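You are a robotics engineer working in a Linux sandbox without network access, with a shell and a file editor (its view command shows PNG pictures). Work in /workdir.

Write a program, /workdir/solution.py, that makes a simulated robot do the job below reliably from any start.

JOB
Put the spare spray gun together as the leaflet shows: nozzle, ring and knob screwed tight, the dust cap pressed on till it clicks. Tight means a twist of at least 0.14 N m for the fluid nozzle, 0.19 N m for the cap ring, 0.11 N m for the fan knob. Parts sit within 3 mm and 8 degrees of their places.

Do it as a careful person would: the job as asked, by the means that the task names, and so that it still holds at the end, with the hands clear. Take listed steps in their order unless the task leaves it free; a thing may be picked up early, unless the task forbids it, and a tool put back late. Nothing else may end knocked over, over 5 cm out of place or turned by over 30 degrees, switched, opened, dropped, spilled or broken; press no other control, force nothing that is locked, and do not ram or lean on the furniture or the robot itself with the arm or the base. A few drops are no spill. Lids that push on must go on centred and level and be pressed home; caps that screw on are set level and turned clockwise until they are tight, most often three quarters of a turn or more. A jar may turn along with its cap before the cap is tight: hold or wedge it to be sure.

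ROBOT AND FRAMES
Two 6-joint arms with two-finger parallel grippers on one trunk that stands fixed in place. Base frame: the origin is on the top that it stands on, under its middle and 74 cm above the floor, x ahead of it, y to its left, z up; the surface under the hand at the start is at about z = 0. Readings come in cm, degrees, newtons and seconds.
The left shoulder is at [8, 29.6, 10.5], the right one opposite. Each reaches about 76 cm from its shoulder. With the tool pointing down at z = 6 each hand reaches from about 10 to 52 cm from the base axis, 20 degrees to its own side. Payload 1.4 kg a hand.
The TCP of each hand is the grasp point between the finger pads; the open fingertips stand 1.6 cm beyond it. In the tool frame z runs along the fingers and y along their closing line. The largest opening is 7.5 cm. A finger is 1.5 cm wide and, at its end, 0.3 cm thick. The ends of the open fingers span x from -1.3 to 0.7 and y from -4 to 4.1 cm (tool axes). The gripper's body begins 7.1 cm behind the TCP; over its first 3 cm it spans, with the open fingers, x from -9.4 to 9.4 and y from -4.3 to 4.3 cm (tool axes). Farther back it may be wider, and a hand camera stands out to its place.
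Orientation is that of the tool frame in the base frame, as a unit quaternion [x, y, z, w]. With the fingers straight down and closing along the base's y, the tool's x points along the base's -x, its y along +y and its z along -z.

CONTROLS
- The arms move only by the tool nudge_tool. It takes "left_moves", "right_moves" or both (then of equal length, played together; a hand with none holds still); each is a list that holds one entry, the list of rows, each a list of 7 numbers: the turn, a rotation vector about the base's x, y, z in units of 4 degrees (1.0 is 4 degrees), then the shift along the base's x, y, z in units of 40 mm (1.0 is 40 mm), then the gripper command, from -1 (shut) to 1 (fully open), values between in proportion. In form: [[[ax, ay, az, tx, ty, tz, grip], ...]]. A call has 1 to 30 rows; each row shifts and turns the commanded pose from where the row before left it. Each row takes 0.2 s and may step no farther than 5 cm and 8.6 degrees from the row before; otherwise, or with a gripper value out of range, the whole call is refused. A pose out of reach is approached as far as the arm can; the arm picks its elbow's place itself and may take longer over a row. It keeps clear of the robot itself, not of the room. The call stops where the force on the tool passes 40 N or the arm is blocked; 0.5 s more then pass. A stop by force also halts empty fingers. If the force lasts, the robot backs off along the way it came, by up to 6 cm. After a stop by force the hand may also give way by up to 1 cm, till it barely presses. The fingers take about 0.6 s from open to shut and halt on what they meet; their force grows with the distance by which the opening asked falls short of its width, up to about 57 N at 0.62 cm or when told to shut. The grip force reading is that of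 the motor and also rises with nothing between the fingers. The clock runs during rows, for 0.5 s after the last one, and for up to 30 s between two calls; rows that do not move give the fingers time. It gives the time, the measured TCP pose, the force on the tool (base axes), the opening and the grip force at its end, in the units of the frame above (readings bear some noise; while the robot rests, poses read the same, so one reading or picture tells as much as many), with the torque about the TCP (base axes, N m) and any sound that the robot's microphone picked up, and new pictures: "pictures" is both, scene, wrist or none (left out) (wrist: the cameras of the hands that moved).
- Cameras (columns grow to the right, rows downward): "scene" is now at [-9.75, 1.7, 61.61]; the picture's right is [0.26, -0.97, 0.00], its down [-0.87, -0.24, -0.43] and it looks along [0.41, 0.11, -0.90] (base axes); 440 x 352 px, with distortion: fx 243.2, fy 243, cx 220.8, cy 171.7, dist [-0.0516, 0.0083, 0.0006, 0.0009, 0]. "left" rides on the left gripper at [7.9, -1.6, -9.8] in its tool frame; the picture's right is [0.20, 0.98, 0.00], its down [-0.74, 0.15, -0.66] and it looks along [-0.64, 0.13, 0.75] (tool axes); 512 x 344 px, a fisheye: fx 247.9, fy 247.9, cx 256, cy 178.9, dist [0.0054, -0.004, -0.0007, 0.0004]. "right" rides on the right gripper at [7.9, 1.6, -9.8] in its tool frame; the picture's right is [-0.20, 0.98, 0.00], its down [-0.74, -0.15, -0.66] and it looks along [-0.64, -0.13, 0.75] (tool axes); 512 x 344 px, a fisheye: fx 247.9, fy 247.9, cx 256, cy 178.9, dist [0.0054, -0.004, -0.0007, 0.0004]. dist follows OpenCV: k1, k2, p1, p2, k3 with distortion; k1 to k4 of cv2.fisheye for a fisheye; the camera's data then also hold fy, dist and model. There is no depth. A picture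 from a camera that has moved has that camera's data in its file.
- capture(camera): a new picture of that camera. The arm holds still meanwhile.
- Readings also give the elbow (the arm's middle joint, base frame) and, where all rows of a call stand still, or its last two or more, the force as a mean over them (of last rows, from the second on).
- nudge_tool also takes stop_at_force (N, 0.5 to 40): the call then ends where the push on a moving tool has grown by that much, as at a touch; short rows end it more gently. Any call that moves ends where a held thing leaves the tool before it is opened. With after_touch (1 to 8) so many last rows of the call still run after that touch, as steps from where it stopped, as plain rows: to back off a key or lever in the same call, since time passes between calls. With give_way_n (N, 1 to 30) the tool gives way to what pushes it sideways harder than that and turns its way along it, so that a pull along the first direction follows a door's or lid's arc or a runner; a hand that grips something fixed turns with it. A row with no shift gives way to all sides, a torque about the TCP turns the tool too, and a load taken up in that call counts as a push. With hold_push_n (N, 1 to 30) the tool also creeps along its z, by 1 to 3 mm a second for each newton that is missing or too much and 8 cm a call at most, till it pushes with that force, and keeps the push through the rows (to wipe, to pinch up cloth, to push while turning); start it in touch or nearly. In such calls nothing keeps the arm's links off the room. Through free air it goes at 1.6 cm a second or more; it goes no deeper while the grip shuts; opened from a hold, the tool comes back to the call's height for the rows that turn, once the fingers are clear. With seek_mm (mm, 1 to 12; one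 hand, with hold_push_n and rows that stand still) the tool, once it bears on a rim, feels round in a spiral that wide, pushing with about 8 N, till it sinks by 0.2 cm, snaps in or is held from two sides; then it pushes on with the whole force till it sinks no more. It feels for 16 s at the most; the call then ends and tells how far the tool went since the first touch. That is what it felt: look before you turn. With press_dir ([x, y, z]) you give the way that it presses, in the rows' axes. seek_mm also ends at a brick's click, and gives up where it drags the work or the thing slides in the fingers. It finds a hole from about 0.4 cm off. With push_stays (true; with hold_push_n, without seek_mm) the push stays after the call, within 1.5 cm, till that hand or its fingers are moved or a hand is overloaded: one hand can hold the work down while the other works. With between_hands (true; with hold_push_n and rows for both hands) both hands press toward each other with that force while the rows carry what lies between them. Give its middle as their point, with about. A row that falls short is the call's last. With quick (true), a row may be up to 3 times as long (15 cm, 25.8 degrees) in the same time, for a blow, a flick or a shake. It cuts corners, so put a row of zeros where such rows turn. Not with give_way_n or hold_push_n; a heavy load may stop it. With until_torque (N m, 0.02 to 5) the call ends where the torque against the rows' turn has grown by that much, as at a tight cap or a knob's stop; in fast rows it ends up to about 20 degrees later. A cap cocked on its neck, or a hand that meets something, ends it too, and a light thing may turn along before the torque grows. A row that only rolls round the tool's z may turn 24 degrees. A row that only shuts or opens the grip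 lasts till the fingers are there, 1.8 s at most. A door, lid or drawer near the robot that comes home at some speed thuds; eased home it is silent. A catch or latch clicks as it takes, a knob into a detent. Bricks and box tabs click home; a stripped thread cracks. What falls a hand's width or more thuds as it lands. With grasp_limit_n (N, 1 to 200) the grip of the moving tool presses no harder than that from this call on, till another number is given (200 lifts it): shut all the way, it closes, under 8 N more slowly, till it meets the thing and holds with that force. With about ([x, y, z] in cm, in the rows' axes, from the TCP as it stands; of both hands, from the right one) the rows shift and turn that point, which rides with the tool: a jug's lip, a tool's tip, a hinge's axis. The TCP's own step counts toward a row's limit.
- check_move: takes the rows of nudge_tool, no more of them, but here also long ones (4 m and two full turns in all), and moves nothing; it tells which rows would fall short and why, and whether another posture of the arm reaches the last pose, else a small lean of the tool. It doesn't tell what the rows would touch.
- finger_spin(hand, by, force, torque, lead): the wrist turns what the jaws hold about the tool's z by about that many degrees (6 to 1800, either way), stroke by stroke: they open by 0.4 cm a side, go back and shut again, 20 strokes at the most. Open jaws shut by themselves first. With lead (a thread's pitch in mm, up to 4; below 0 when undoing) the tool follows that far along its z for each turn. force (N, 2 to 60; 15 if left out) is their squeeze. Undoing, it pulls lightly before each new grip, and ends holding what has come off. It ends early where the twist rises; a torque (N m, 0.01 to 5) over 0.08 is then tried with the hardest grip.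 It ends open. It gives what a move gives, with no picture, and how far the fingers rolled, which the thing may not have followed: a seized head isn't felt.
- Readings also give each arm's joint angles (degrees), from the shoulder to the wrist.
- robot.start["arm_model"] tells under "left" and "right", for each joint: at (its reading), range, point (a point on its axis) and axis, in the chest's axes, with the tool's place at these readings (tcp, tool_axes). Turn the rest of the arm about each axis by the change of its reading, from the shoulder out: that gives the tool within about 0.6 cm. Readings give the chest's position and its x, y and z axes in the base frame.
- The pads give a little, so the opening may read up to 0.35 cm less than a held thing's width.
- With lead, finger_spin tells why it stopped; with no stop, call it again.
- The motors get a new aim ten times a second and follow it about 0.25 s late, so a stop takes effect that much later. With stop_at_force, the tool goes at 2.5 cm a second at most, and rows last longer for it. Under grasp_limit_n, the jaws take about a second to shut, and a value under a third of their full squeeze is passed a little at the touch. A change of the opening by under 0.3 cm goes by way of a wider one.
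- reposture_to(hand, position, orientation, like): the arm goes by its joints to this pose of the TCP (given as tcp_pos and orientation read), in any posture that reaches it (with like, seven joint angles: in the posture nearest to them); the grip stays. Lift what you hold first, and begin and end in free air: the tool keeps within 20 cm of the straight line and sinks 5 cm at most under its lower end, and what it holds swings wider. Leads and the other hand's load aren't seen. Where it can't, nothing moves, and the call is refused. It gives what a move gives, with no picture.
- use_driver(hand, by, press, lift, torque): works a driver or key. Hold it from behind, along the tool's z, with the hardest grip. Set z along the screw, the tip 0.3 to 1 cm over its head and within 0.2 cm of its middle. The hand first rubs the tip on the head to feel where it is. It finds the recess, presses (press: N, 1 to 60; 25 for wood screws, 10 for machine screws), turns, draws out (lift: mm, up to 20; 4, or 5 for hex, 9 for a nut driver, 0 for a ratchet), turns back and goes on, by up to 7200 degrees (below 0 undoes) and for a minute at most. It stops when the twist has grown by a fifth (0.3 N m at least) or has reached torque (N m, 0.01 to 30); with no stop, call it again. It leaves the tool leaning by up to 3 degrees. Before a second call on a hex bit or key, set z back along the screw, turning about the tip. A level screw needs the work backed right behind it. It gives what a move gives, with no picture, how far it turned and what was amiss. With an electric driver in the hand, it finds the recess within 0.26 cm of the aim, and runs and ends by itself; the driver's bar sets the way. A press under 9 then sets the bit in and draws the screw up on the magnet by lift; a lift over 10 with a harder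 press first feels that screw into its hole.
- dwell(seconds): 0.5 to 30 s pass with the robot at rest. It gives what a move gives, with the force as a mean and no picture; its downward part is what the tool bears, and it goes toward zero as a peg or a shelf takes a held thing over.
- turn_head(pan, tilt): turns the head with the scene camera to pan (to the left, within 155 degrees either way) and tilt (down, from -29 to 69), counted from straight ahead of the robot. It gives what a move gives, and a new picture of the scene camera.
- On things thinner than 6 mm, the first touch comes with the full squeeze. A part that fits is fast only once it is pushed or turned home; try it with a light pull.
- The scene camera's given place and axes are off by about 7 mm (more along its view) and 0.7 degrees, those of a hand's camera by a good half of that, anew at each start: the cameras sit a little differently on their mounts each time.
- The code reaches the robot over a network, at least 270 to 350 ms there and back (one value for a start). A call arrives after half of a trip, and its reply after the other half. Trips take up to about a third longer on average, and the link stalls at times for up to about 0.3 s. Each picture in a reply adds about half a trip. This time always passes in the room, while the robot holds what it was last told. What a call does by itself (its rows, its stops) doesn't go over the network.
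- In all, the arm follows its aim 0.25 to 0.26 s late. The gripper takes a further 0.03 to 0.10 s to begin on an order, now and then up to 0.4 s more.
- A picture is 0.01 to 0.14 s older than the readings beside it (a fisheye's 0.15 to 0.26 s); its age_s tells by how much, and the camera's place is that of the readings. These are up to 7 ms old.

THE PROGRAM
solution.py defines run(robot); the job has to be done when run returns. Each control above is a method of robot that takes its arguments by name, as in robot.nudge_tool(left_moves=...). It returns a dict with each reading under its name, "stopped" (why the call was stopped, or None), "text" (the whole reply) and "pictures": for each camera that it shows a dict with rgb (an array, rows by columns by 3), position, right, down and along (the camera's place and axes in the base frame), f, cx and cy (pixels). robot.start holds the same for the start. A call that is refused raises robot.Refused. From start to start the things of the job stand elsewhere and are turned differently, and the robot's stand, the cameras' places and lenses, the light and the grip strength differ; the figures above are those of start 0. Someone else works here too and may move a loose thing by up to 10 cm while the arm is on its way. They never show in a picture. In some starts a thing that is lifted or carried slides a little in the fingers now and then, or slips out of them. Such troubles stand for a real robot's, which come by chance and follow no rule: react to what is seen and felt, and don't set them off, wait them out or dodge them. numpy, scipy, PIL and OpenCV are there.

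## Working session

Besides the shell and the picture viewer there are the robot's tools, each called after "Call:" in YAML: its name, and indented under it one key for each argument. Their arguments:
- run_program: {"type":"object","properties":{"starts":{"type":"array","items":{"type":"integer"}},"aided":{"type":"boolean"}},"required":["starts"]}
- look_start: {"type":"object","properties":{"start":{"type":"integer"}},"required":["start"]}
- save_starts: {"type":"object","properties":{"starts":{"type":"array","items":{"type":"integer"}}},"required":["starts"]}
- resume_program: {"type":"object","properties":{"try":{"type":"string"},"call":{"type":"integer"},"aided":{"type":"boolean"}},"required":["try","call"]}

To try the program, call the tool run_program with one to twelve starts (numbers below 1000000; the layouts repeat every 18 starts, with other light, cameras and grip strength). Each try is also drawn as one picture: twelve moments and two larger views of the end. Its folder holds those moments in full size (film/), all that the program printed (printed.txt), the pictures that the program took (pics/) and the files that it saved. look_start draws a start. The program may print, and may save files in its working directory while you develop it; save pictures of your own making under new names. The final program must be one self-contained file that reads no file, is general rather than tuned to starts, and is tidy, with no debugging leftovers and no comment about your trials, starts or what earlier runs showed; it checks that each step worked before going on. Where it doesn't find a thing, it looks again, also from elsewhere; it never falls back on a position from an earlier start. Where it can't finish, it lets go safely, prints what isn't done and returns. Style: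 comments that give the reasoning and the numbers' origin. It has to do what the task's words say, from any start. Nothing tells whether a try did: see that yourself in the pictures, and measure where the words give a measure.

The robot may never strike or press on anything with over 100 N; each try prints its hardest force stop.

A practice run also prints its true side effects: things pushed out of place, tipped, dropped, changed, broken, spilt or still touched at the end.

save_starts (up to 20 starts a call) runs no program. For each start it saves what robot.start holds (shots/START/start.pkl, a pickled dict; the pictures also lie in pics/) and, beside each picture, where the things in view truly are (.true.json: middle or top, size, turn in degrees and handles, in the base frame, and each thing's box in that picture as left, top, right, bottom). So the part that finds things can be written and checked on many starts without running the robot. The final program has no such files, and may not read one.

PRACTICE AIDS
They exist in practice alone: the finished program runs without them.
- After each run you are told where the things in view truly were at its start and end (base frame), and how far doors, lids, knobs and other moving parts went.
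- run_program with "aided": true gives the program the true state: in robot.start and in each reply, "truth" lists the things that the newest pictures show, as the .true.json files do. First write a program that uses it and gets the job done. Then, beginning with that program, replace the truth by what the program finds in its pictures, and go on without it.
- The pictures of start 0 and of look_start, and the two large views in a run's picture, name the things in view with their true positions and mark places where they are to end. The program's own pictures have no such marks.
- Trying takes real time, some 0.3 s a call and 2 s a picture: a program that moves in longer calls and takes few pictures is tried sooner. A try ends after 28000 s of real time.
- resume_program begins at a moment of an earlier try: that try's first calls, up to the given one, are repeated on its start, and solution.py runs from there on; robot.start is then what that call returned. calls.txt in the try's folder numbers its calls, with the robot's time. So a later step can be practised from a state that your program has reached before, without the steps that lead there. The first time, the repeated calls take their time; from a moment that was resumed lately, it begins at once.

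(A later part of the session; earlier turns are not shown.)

View /workdir/runs/056_start191/film.png

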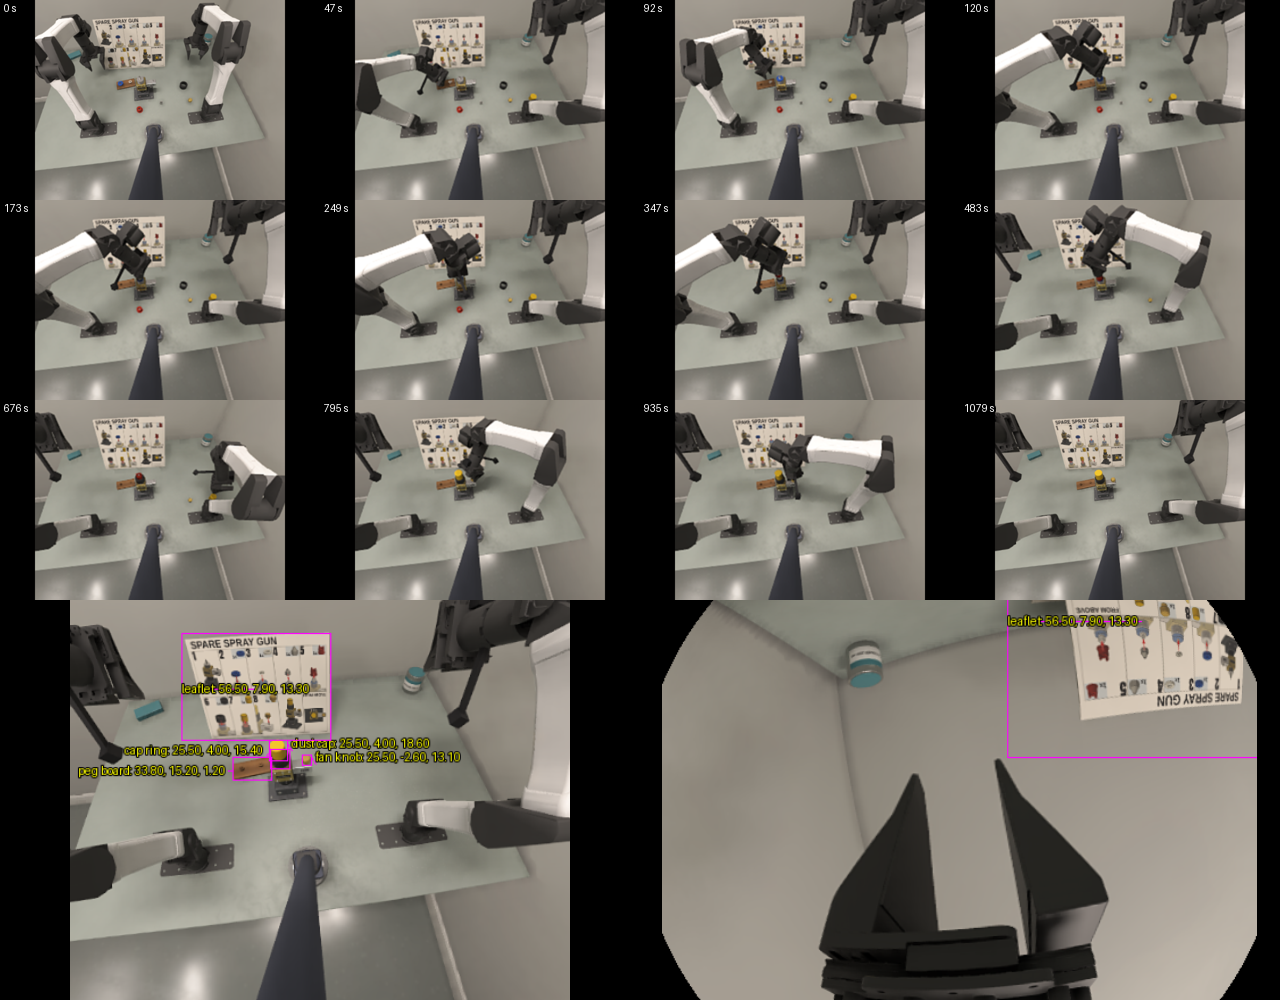

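```bash
cd /workdir && cp solution.py tmp/solution_056.py && cp -r src tmp/src_v11 && ls runs/056_start184 runs/056_start184/film && ls runs/056_start184/pics | wc -l && ls runs/056_start184/pics | tail -30 | tr '\n' ' '; cat runs/056_start191/printed.txt; grep -n -i -E "left the tool|thud|snap|click|crack" runs/056_start191/calls.txt | cut -c1-200 | head; head -5 runs/056_start191/calls.txt | cut -c1-200
```

```text
runs/056_start184:
calls.txt
film
film.png
pics
printed.txt
solution.py

runs/056_start184/film:
00_0s.png
01_45s.png
02_80s.png
03_126s.png
04_183s.png
05_263s.png
06_336s.png
07_463s.png
08_647s.png
09_806s.png
10_948s.png
11_1063s.png
178
370_right.json 370_right.png 372_right.json 372_right.png 374_right.json 374_right.png 377_right.json 377_right.png 379_right.json 379_right.png 381_right.json 381_right.png 383_right.json 383_right.png 385_right.json 385_right.png 391_right.json 391_right.png 393_right.json 393_right.png 395_right.json 395_right.png 404_right.json 404_right.png 406_right.json 406_right.png 408_right.json 408_right.png 487_right.json 487_right.png the air baffle is on
the nozzle seal is on
the fluid nozzle is on
the air cap is on
the right arm stopped in row 4 (right hand): the held thing left the tool; the commanded pose is now the measured one
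the cap ring slipped out of the fingers
the cap ring is on
the dust cap is on
the fan knob is on
the gun is put together
1 7.0 s nudge_tool
2 10.6 s nudge_tool
3 10.9 s capture
4 15.2 s nudge_tool
5 15.6 s capture
```

```bash
cd /workdir && sed -n 1,520p solution.py
```

```text
"""Puts the spare spray gun together: air baffle, seal, fluid nozzle, air cap, cap ring, dust cap, fan knob.

The head's camera finds the gun and the leaflet. The hands' cameras find the parts by their colours, and place
them by laying models of their shapes on the pictures' edges. The arms are soft and lie up to a centimetre from
where they are read, so each picture of the gun also corrects a model of these errors, and the last millimetres
are steered by pictures that show the gun and the part in the fingers together.

Every step is checked: a grip by the fingers' opening, a seat by its height and by sight, a thread by its twist,
the dust cap by its click. A part that was moved or has slipped is sought anew, and stood up if it has fallen over.

Lengths are in cm, angles in degrees, forces in N, twists in N m.
"""

import re
from copy import copy
from functools import lru_cache, partial

import cv2
import numpy as np
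from scipy.sparse.csgraph import dijkstra
from scipy.spatial import ConvexHull
from scipy.spatial.distance import cdist
from scipy.spatial.transform import Rotation

X, Y, Z = np.eye(3)


# ---------------------------------------------------------------- poses (4 x 4, cm)

def vec(*values):
    return np.array(values, float)


def unit(v):
    return v / (np.linalg.norm(v, axis=-1, keepdims=True) + 1e-12)


def turn(rotvec_deg):
    return Rotation.from_rotvec(rotvec_deg, degrees=True).as_matrix()


def rotvec(R):
    return Rotation.from_matrix(R[:3, :3]).as_rotvec(degrees=True)


def pose(p=(0, 0, 0), R=np.eye(3)):
    T = np.eye(4)
    T[:3, :3], T[:3, 3] = R, p
    return T


def inv(T):
    return pose(-T[:3, :3].T @ T[:3, 3], T[:3, :3].T)


def apply(T, points):
    return np.asarray(points, float) @ T[:3, :3].T + T[:3, 3]


def shifted(T, d):
    return pose(T[:3, 3] + d, T[:3, :3])


def about(point, rotvec_deg):
    """The motion that turns everything about a point."""
    R = turn(rotvec_deg)
    return pose(point - R @ point, R)


def bearing(v):
    return np.degrees(np.arctan2(v[1], v[0]))


def wrap(angle, period=360.0):
    return (angle + period / 2) % period - period / 2


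def angle_between(a, b):
    return np.degrees(np.arccos(np.clip(unit(a) @ unit(b), -1, 1)))


def swing(a, b):
    """The shortest rotation vector that takes direction a to b."""
    return unit(np.cross(a, b)) * angle_between(a, b)


# ---------------------------------------------------------------- pictures

class Picture:
    """One picture with its lens. T is the camera's pose as the robot reads it."""

    def __init__(self, data):
        u, _, v = np.linalg.svd(np.array([data["right"], data["down"], data["along"]], float).T)
        self.T = pose(data["position"], u @ v)
        self.f = vec(data["f"], data.get("fy", data["f"]))
        self.c = vec(data["cx"], data["cy"])
        self.k = np.array(data["dist"], float)
        self.fisheye = data["model"] == "fisheye"
        self.rgb = np.ascontiguousarray(data["rgb"]).astype(np.float32)
        self.size = vec(*self.rgb.shape[1::-1])

    def project(self, points):
        """Pixels of points that are given in the camera's frame."""
        x, y, z = np.moveaxis(points, -1, 0)
        k = self.k
        if self.fisheye:
            r = np.hypot(x, y) + 1e-12
            t = np.arctan2(r, z)
            s = np.minimum(t * t, 2.0)
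            g = t * (1 + s * (k[0] + s * (k[1] + s * (k[2] + s * k[3])))) / r
            return np.stack([x * g, y * g], -1) * self.f + self.c
        x, y = x / np.maximum(z, 1e-3), y / np.maximum(z, 1e-3)
        s = np.minimum(x * x + y * y, 3.0)
        g = 1 + s * (k[0] + s * (k[1] + s * k[4]))
        return np.stack([x * g + 2 * k[2] * x * y + k[3] * (s + 2 * x * x),
                         y * g + k[2] * (s + 2 * y * y) + 2 * k[3] * x * y], -1) * self.f + self.c

    def rays(self, pixels):
        """Unit rays in the camera's frame: the projection, undone step by step."""
        goal = (np.asarray(pixels, float) - self.c) / self.f
        m = goal.copy()
        for _ in range(3 if self.fisheye else 8):
            r = np.linalg.norm(m, axis=-1, keepdims=True) + 1e-12
            ray = (np.concatenate([m * np.sin(r) / r, np.cos(r)], -1) if self.fisheye
                   else unit(np.concatenate([m, np.ones_like(r)], -1)))
            m = m + goal - (self.project(ray) - self.c) / self.f
        return ray

    def inside(self, pixels, border=3):
        """The fisheye's round frame lies 262 px from the picture's middle."""
        ok = np.all((pixels > border) & (pixels < self.size - 1 - border), -1)
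        return ok & (np.linalg.norm(pixels - self.c, axis=-1) < 255) if self.fisheye else ok

    def sample(self, pixels, image=None):
        image = self.rgb if image is None else image
        grid = pixels.reshape(-1, pixels.shape[-2] if pixels.ndim > 2 else 1, 2).astype(np.float32)
        values = cv2.remap(image, grid, None, cv2.INTER_CUBIC, borderMode=cv2.BORDER_REPLICATE)
        return values.reshape(pixels.shape[:-1] + image.shape[2:])


# ---------------------------------------------------------------- shapes

class Solid:
    """A convex piece of one material. Its outline is traced unless it only hides things."""

    def __init__(self, points, material, traced=True):
        hull = ConvexHull(points)
        self.points = np.asarray(points, float)[hull.vertices]
        self.planes = np.unique(hull.equations.round(5), axis=0)
        self.middle = self.points.mean(0)
        self.radius = np.linalg.norm(self.points - self.middle, axis=1).max()
        self.material, self.traced = material, traced

    def placed(self, T):
        twin = copy(self)
        twin.points, twin.middle, twin.planes = apply(T, self.points), apply(T, self.middle), self.planes @ inv(T)
        return twin

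    def depth(self, eye, rays):
        """How far each ray from the eye goes till it enters; infinite where it misses."""
        out = np.full(len(rays), np.inf)
        near = np.linalg.norm(np.cross(rays, self.middle - eye), axis=1) < self.radius
        if near.any():
            slope = rays[near] @ self.planes[:, :3].T
            t = -(self.planes[:, :3] @ eye + self.planes[:, 3]) / np.where(np.abs(slope) < 1e-9, 1e-9, slope)
            enter = np.where(slope < -1e-9, t, -np.inf).max(1)
            leave = np.where(slope < -1e-9, np.inf, t).min(1)
            out[near] = np.where((enter < leave) & (enter > 0), enter, np.inf)
        return out

    def outline(self, eye):
        """The corners of the silhouette as the eye sees it, in their order."""
        w = unit(self.middle - eye)
        u = unit(np.cross(w, X if abs(w[0]) < 0.8 else Y))
        d = self.points - eye
        flat = np.stack([d @ u, d @ np.cross(w, u)], -1) / np.maximum(d @ w, 1e-3)[:, None]
        return self.points[cv2.convexHull((1000 * flat).astype(np.float32), returnPoints=False)[:, 0]]


class Mark:
    """A closed line on a flat face: the rim of a hole or of a label."""

    def __init__(self, points, normal, material):
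        self.points, self.normal, self.material = np.asarray(points, float), np.asarray(normal, float), material
        self.middle = self.points.mean(0)

    def faces(self, eye):
        return unit(eye - self.middle) @ self.normal > 0.2


def circle(radius, z, n=40, at=(0, 0)):
    a = np.arange(n) * 2 * np.pi / n
    return np.stack([at[0] + radius * np.cos(a), at[1] + radius * np.sin(a), np.full(n, z)], -1)


def lathe(profile, material, n=40, at=(0, 0), traced=True):
    """A turned piece from its (radius, height) corners."""
    return Solid(np.vstack([circle(r, z, n, at) for r, z in profile]), material, traced)


def block(xs, ys, zs, material, bevel=0.0, traced=True):
    """A box whose edges are rounded with the given radius."""
    round_ = np.unique(unit(vec(*np.ndindex(3, 3, 3))[1:]).round(6), axis=0) if bevel else np.zeros((1, 3))
    low, high = np.array([xs, ys, zs], float).T
    corners = [np.where(side, high - bevel, low + bevel) + bevel * round_ * np.where(side, 1, -1)
               for side in np.ndindex(2, 2, 2)]
    return Solid(np.vstack(corners), material, traced)


def box(xs, ys, zs, frame=np.eye(4)):
    """An obstacle: its pose, its half sizes, and a radius that is added sideways."""
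    low, high = np.array([xs, ys, zs], float).T
    return frame @ pose((low + high) / 2), (high - low) / 2, 0.0


def pillar(radius, zs, at=(0, 0)):
    return pose((at[0], at[1], np.mean(zs))), vec(0, 0, (zs[1] - zs[0]) / 2), radius


def first_hit(scene, rays):
    """Depth, and piece, that each ray meets first. A scene lists (pieces, pose in the camera's frame)."""
    depth, hit = np.full(len(rays), np.inf), np.full(len(rays), None)
    for pieces, T in scene:
        eye, local = inv(T)[:3, 3], rays @ T[:3, :3]
        for piece in pieces:
            if isinstance(piece, Solid):
                d = piece.depth(eye, local)
                hit[d < depth] = piece
                depth = np.minimum(depth, d)
    return depth, hit


# ---------------------------------------------------------------- fitting shapes to edges

class Contour:
    """Points along the visible edges of a shape, with their outward normals in the picture."""

    def __init__(self, picture, pieces, T, others=(), spacing=2.5):
        eye = inv(T)[:3, 3]
        points, tangents, owners = [np.zeros((0, 3))], [np.zeros((0, 3))], []
        for piece in pieces:
            if isinstance(piece, Solid):
                if not piece.traced:
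                    continue
                corners = piece.outline(eye)
            elif piece.faces(eye):
                corners = piece.points
            else:
                continue
            corners = np.vstack([corners, corners[:1]])
            rays = unit(corners - eye)
            along = np.r_[0, np.cumsum(np.linalg.norm(np.diff(rays, axis=0), axis=1))] * picture.f[0]
            at = np.arange(0.5, max(along[-1] // spacing, 16)) * along[-1] / max(along[-1] // spacing, 16)
            i = np.searchsorted(along, at) - 1
            step = corners[i + 1] - corners[i]
            points.append(corners[i] + step * ((at - along[i]) / (along[i + 1] - along[i]))[:, None])
            outward = np.cross(rays[0], rays[1]) @ (piece.middle - eye) < 0
            tangents.append(unit(step) * (1 if outward else -1))
            owners += [piece] * len(at)
        points, tangents, owners = np.vstack(points), np.vstack(tangents), np.array(owners, object)
        seen = apply(T, points)
        pixels = picture.project(seen)
        t = unit(picture.project(apply(T, points + 0.01 * tangents)) - pixels)
        normals = np.stack([-t[:, 1], t[:, 0]], -1)
        # An edge counts where its own piece shows just inside it, and other material just outside.
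        scene = [(pieces, T), *others]
        distance = np.linalg.norm(seen, axis=1)
        inner_depth, inner = first_hit(scene, picture.rays(pixels - 0.8 * normals))
        outer_depth, outer = first_hit(scene, picture.rays(pixels + 1.8 * normals))
        keep = picture.inside(pixels)
        for i, piece in enumerate(owners):
            if isinstance(piece, Solid):
                keep[i] &= inner[i] is piece and outer_depth[i] > distance[i] - 0.6
                keep[i] &= outer[i] is None or outer[i].material != piece.material
            else:
                keep[i] &= min(inner_depth[i], outer_depth[i]) > distance[i] - 0.6
        self.points, self.pixels, self.normals = points[keep], pixels[keep], normals[keep]
        self.materials = np.array([piece.material for piece in owners[keep]], str)


def edges_along(picture, contour, reach):
    """The four strongest colour steps within reach of each point: offsets (px) and strengths (0 to 1)."""
    steps = np.arange(-reach - 1.5, reach + 1.51, 0.5)
    n = contour.normals[:, None]
    line = contour.pixels[:, None] + steps[:, None] * n
    colours = sum(picture.sample(line + side * n[..., ::-1] * (1, -1)) for side in (-0.9, 0, 0.9)) / 3
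    # Steps are judged against the local brightness, so that shade does not hide an edge.
    slope = np.linalg.norm(colours[:, 3:] + colours[:, 2:-1] - colours[:, 1:-2] - colours[:, :-3], axis=-1) / 2
    a, b, c = slope[:, :-2], slope[:, 1:-1], slope[:, 2:]
    offset = (steps[2:-3] + 0.25) + 0.25 * (a - c) / np.minimum(a - 2 * b + c, -1e-6)
    level = b / (9 + 0.04 * colours[:, 2:-3].mean(-1))
    strength = np.where((b > a) & (b >= c), level ** 2 / (1 + level ** 2), 0)
    strength *= np.minimum(1, 1.8 * b / (b.max(1, keepdims=True) + 1e-6)) ** 0.5
    best = np.argsort(-strength, axis=1)[:, :4]
    return np.take_along_axis(offset, best, 1), np.take_along_axis(strength, best, 1)


def match_edges(offsets, strengths, expected, width):
    """For each point the likeliest edge near its expected offset, and how much to trust it."""
    likely = strengths * np.exp(-0.5 * ((offsets - expected[:, None]) / width) ** 2)
    pick = likely.argmax(1)[:, None]
    top = np.take_along_axis(likely, pick, 1)[:, 0]
    trust = top * top / (likely.sum(1) + 0.08) / (top + 0.25)
    return np.take_along_axis(offsets, pick, 1)[:, 0], trust


def pixel_jacobian(picture, contour, T, pivot):
    """Pixels along each normal for a shift (cm) and a turn (degrees) about the pivot, in the shape's axes."""
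    seen = apply(T, contour.points)
    by_shift = np.stack([((picture.project(seen + 0.01 * T[:3, i]) - contour.pixels) * contour.normals).sum(1)
                         for i in range(3)], -1) / 0.01
    return np.hstack([by_shift, np.radians(np.cross(contour.points - pivot, by_shift))])


def moved(T, step, pivot):
    return T @ pose(step[:3]) @ about(pivot, step[3:])


def difference(T0, T, pivot):
    D = inv(T0) @ T
    return np.r_[apply(D, pivot) - pivot, rotvec(D)]


def turned_spread(axes, spread):
    """The covariance of shifts and turns whose spreads are given along these axes (columns)."""
    both = np.kron(np.eye(2), axes)
    return both @ np.diag(np.square(spread)) @ both.T


class Fit:
    """The pose of a shape in a picture that best lays its edges on the picture's.

    spread: how far the pose may be from the prior (three shifts in cm, three turns in degrees).
    support: the share of the outline that lies on an edge; cov: the uncertainty that remains."""

    def __init__(self, picture, pieces, prior, spread, others=(), pivot=(0, 0, 0), start=None, reach=6):
        pivot = np.asarray(pivot, float)
        spread = np.asarray(spread, float)
        stiffness = np.linalg.inv(spread) if spread.ndim == 2 else np.diag(1 / spread ** 2)
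        self.T = prior if start is None else start
        self.support, self.count, self.cov = 0.0, 0, np.linalg.inv(stiffness)
        for reach, widths in ((reach, np.geomspace(reach / 2, 1.2, 6)), (3, (1.2, 1, 0.8)), (2, (0.8, 0.7, 0.7))):
            self.contour = Contour(picture, pieces, self.T, others)
            if len(self.contour.points) < 8:
                self.support = 0.0
                return
            offsets, strengths = edges_along(picture, self.contour, reach)
            J = pixel_jacobian(picture, self.contour, self.T, pivot)
            off, step = difference(prior, self.T, pivot), np.zeros(6)
            for width in np.repeat(widths, 2):
                found, trust = match_edges(offsets, strengths, J @ step, width)
                # Neighbouring points err alike, so each counts as if it were good to 1 px only.
                H = (J.T * trust) @ J + stiffness
                step = np.linalg.solve(H, J.T @ (trust * found) - stiffness @ off)
            self.T = moved(self.T, step, pivot)
        self.support, self.count, self.cov = float(np.mean(np.minimum(trust / 0.5, 1))), len(trust), np.linalg.inv(H)

    @property
    def evidence(self):
        """Points on an edge speak for a pose, and points off one twice as much against it."""
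        return self.count * (self.support - 2 / 3)


def slide_to_edges(picture, pieces, T, others=(), reach=24, likeness=None):
    """The pose turned about the camera to where the outline meets most edges: a start for Fit.

    likeness maps a material to a picture of how well each pixel suits it."""
    contour = Contour(picture, pieces, T, others, spacing=3.5)
    if len(contour.points) < 8:
        return T
    soft = cv2.GaussianBlur(picture.rgb, (0, 0), 1.0)
    scale = 9 + 0.04 * soft.mean(-1, keepdims=True)
    gx, gy = (cv2.Sobel(soft, cv2.CV_32F, *d, ksize=3) / 4 / scale for d in ((1, 0), (0, 1)))
    pad = reach + 4
    side = 2 * reach + 1
    gx, gy = (np.pad(g, ((pad, pad), (pad, pad), (0, 0))) for g in (gx, gy))
    likeness = {name: np.pad(image, pad) for name, image in (likeness or {}).items()}
    score = np.zeros((side, side))

    def window(image, pixel):
        u, v = np.rint(pixel).astype(int) + 4
        return image[v:v + side, u:u + side]

    for pixel, n, material in zip(contour.pixels, contour.normals, contour.materials):
        level = ((window(gx, pixel) * n[0] + window(gy, pixel) * n[1]) ** 2).sum(-1)
        score += level / (1 + level)
        if material in likeness:
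            score += window(likeness[material], pixel - 2.5 * n) - window(likeness[material], pixel + 2.5 * n)
    shifts = np.moveaxis(np.mgrid[-reach:reach + 1, -reach:reach + 1], 0, -1)[..., ::-1]
    score *= 1 - 0.1 * (shifts ** 2).sum(-1) / reach ** 2
    shift = shifts[np.unravel_index(score.argmax(), score.shape)]
    middle = contour.pixels.mean(0)
    return pose(R=turn(swing(picture.rays(middle), picture.rays(middle + shift)))) @ T


# ---------------------------------------------------------------- the hand

def nominal_mount(side):
    """The hand camera's pose in the tool's frame, as the robot's description gives it."""
    s = 1 if side == "left" else -1
    right, along = unit(vec(0.203 * s, 0.979, 0)), unit(vec(-0.643, 0.1333 * s, 0.754))
    down = unit(np.cross(along, right))
    return pose((7.88, -1.6 * s, -9.77), np.array([np.cross(down, along), down, along]).T)


@lru_cache
def fingers(gap):
    """The two blades in the tool's frame; sizes are from their outlines in the hand cameras."""
    pieces = []
    for side in (1, -1):
        def section(z, front, back, inner, outer, back_outer):
            return [(x, side * (gap / 2 + y), z)
                    for x, y in ((front, inner), (front, outer), (back, inner), (back, back_outer))]
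        tip = section(1.6, 0.4, -0.62, 0.03, 0.16, 0.16) + section(1.3, 0.7, -0.84, 0.03, 0.2, 0.17)
        bend = section(-1.17, 0.7, -2.66, 0.0, 0.62, 0.3)
        root = section(-4.3, 0.7, -4.96, 0.15, 1.84, 0.6)
        pieces += [Solid(tip + bend, "finger"), Solid(bend + root, "finger")]
    return pieces + [block((-9.4, 1), (-7, 7), (-10, -3.8), "finger", traced=False)]


TIP_BALLS = 12


def hand_balls(gap, camera):
    """Balls (x, y, z, radius) that cover the blades, tips first, the slides, the motor and the camera on its rod."""
    blade = [(0.2, 0.1, 1.3, 0.3), (-0.5, 0.1, 1.2, 0.3), (0.2, 0.2, 0, 0.45), (-1.3, 0.2, 0, 0.45),
             (0.1, 0.4, -1.5, 0.6), (-2.3, 0.3, -1.5, 0.6), (0, 0.8, -3, 0.8), (-3.3, 0.6, -3, 0.8),
             (-0.2, 1.2, -5, 1.2), (-2.6, 1.2, -5, 1.2), (-5, 1, -5, 1.2),
             (-0.4, 1.2, -7, 1.4), (-3, 1.2, -7, 1.4), (-5.8, 1.2, -7, 1.4), (-8.6, 0.8, -7, 1.3)]
    balls = [(x, side * (gap / 2 + y), z, r) for x, y, z, r in blade for side in (1, -1)]
    balls += [(x, y, -8.6, 1.9) for x in (-8, -5.5, -3, -0.6) for y in (-2.7, 0, 2.7)]
    balls += [(-4.4, 0, z, 3.3) for z in (-12, -15, -18)] + [(-8.4, 0, -11, 1.8)]
    balls += [(x, camera[1], -11.5, 0.9) for x in (1, 3, 5, 7)]
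    return np.array(balls + [(*(camera + (1.0, 0, -1.1)), 2.3)])


# ---------------------------------------------------------------- the gun and the leaflet

# The gun's frame: z up its axis from the table, x away from the labels, the FAN arm along -y.
# All sizes were measured by fitting these shapes to hand-camera pictures from many sides.
HEAD_TOP, POST_TOP, NEEDLE_TOP = 15.2, 17.2, 18.3
STUD, ARM_TOP, STUD_TOP = vec(0, -6.62, 0), 12.0, 13.2


def label(x, ys, zs):
    return Mark([(x, ys[0], zs[0]), (x, ys[1], zs[0]), (x, ys[1], zs[1]), (x, ys[0], zs[1])], -X, "label")


GUN = [block((-4.5, 4.5), (-6, 6), (0, 0.65), "iron", 0.08),
       block((-3.2, 3.2), (-3.4, 3.4), (0, 4.75), "iron", 0.4),
       lathe([(2.08, 4.7), (2.08, 7.8)], "black"),
       block((-2.61, 2.61), (-2.61, 2.61), (7.8, 13.2), "brass", 0.28),
       lathe([(1.89, 13.2), (1.89, HEAD_TOP)], "steel"),
       lathe([(0.46, HEAD_TOP), (0.46, POST_TOP)], "steel", 16),
       lathe([(0.1, POST_TOP), (0.1, NEEDLE_TOP)], "steel", 8, traced=False),
       block((-1.4, 1.4), (-8.05, -2.3), (9.2, ARM_TOP), "steel", 0.2),
       lathe([(0.32, ARM_TOP), (0.32, STUD_TOP)], "steel", 12, at=STUD),
       block((2.6, 4.2), (-1.9, 1.9), (9, 12.5), "pipes", traced=False),
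       label(-2.63, (-2, 2), (9.9, 11.08))]
GUN_ROOM = [box((-4.5, 4.5), (-6, 6), (0, 1)), box((-3.5, 3.5), (-3.5, 3.5), (0, 4.8)), pillar(2.2, (4, 8)),
            box((-2.7, 4.4), (-2.7, 2.7), (7.8, 13.2)), box((-1.5, 1.5), (-8.1, 0), (9.2, ARM_TOP)),
            pillar(0.35, (ARM_TOP, STUD_TOP), STUD), pillar(1.9, (13, HEAD_TOP)), pillar(0.5, (15, NEEDLE_TOP))]
# The gun's stand is fast to a bench with a wall behind it and one to its right, and other things in its far corners.
BOOTH_ROOM = [box((48, 90), (-90, 90), (0, 90)), box((-90, 90), (-90, -62), (0, 90)),
              box((33, 48), (-62, -46), (0, 9)), box((33, 48), (44, 62), (0, 4))]

# The board that keeps the two washers, each on a peg.
BOARD_TOP = 1.0
BOARD_ROOM = [box((-6, 6), (-3, 3), (0, BOARD_TOP)), *(pillar(0.4, (BOARD_TOP, 2.4), (x, 0)) for x in (-3.1, 3.1))]

# The leaflet's frame: x along its lower edge, y toward its back. The sheet is 42 x 30 cm and leans
# by 30 degrees on a foot. Its print, from dark (#) to blank (.), is what the search looks for.
LEAFLET = Solid([(x, y, z) for x in (-21, 21) for y, z in ((-9.65, 0), (5.5, 26.5), (6, 26.5), (9.65, 0))], "paper")
LEAFLET_ROOM = [box((-21, 21), (0, 30.6), (-0.4, 0), pose((0, -9.65, 0), turn(X * 60))),
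                box((-21, 21), (-1, 9.7), (0, 14))]
# It is light, and placed by the head's camera only, to about 2 cm; so the arms give it a wider berth where they can.
LEAFLET_BERTH = [box((-23, 23), (0, 32.6), (-2.4, 1.5), pose((0, -9.65, 0), turn(X * 60))),
                 box((-23, 23), (-1, 11.7), (0, 16))]
LEAFLET_PRINT = (
    ".+.+++.++..+.+++.++..++.++................",
    ".+++.+++++.+++++++...+++++................",
    ".+.......#....+#+#.....+.#....+++#....+#+.",
    ".+.......+...+++++...+...+...+++++...++#+.",
    "...+#+....................................",
    "...###++..................................",
    "...###++...+##......+.......#+......##....",
    "..+####.....+.......+.......+.......#+....",
    ".+######...+++.....+##......++......++....",
    "...++++...++#+++...+##+....+##+....+#++...",
    ".........++++++++.+++++++.+++++....++++++.",
    ".#....##+#....##+#....##+........+++.+++..",
    ".+...++++....+++.+...+.+...+#+............",
    ".................+.........+##............",
    "...+#+......++...+..+......###+#+######+..",
    "...###+....+##...#..#+.....###+#+#####+#+.",
    "...+##......#+...++.+.....+####..######+..",
    "...+##+....+##...+++++...+######..........",
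    "..+#+++++..+##+..+++++....+++##...........",
    "+++++++++.++++++++++.+++++++++++++++++++++",
)


# ---------------------------------------------------------------- the parts

class Part:
    """A part to fit. Its frame has z up its axis from the middle of its underside.

    Gripping. width: what the fingers close on; squeeze (N); tip: how far over the underside the fingertips
    end; waist: the height of the middle of the band that can be gripped.
    Heights of its underside on the gun. clear: above all that it has to pass; mouth: where the fit gets narrow;
    past: under every rim that can catch it; rest: where its own weight takes it; seat: where it has to end.
    axis: where on the gun it goes.
    period: the turn after which it looks the same; turns and tight (N m): its thread; peg: its height in store."""

    def __init__(self, name, colour, pieces, width, squeeze, tip, waist, clear, mouth, past, rest, seat,
                 axis=np.zeros(3), period=0, turns=0, tight=0.0, peg=0.0):
        self.name, self.colour, self.pieces = name, colour, pieces
        self.width, self.squeeze, self.tip, self.waist = width, squeeze, tip, waist
        self.clear, self.mouth, self.past, self.rest, self.seat = clear, mouth, past, rest, seat
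        self.axis, self.period, self.turns, self.tight, self.peg = axis, period, turns, tight, peg
```

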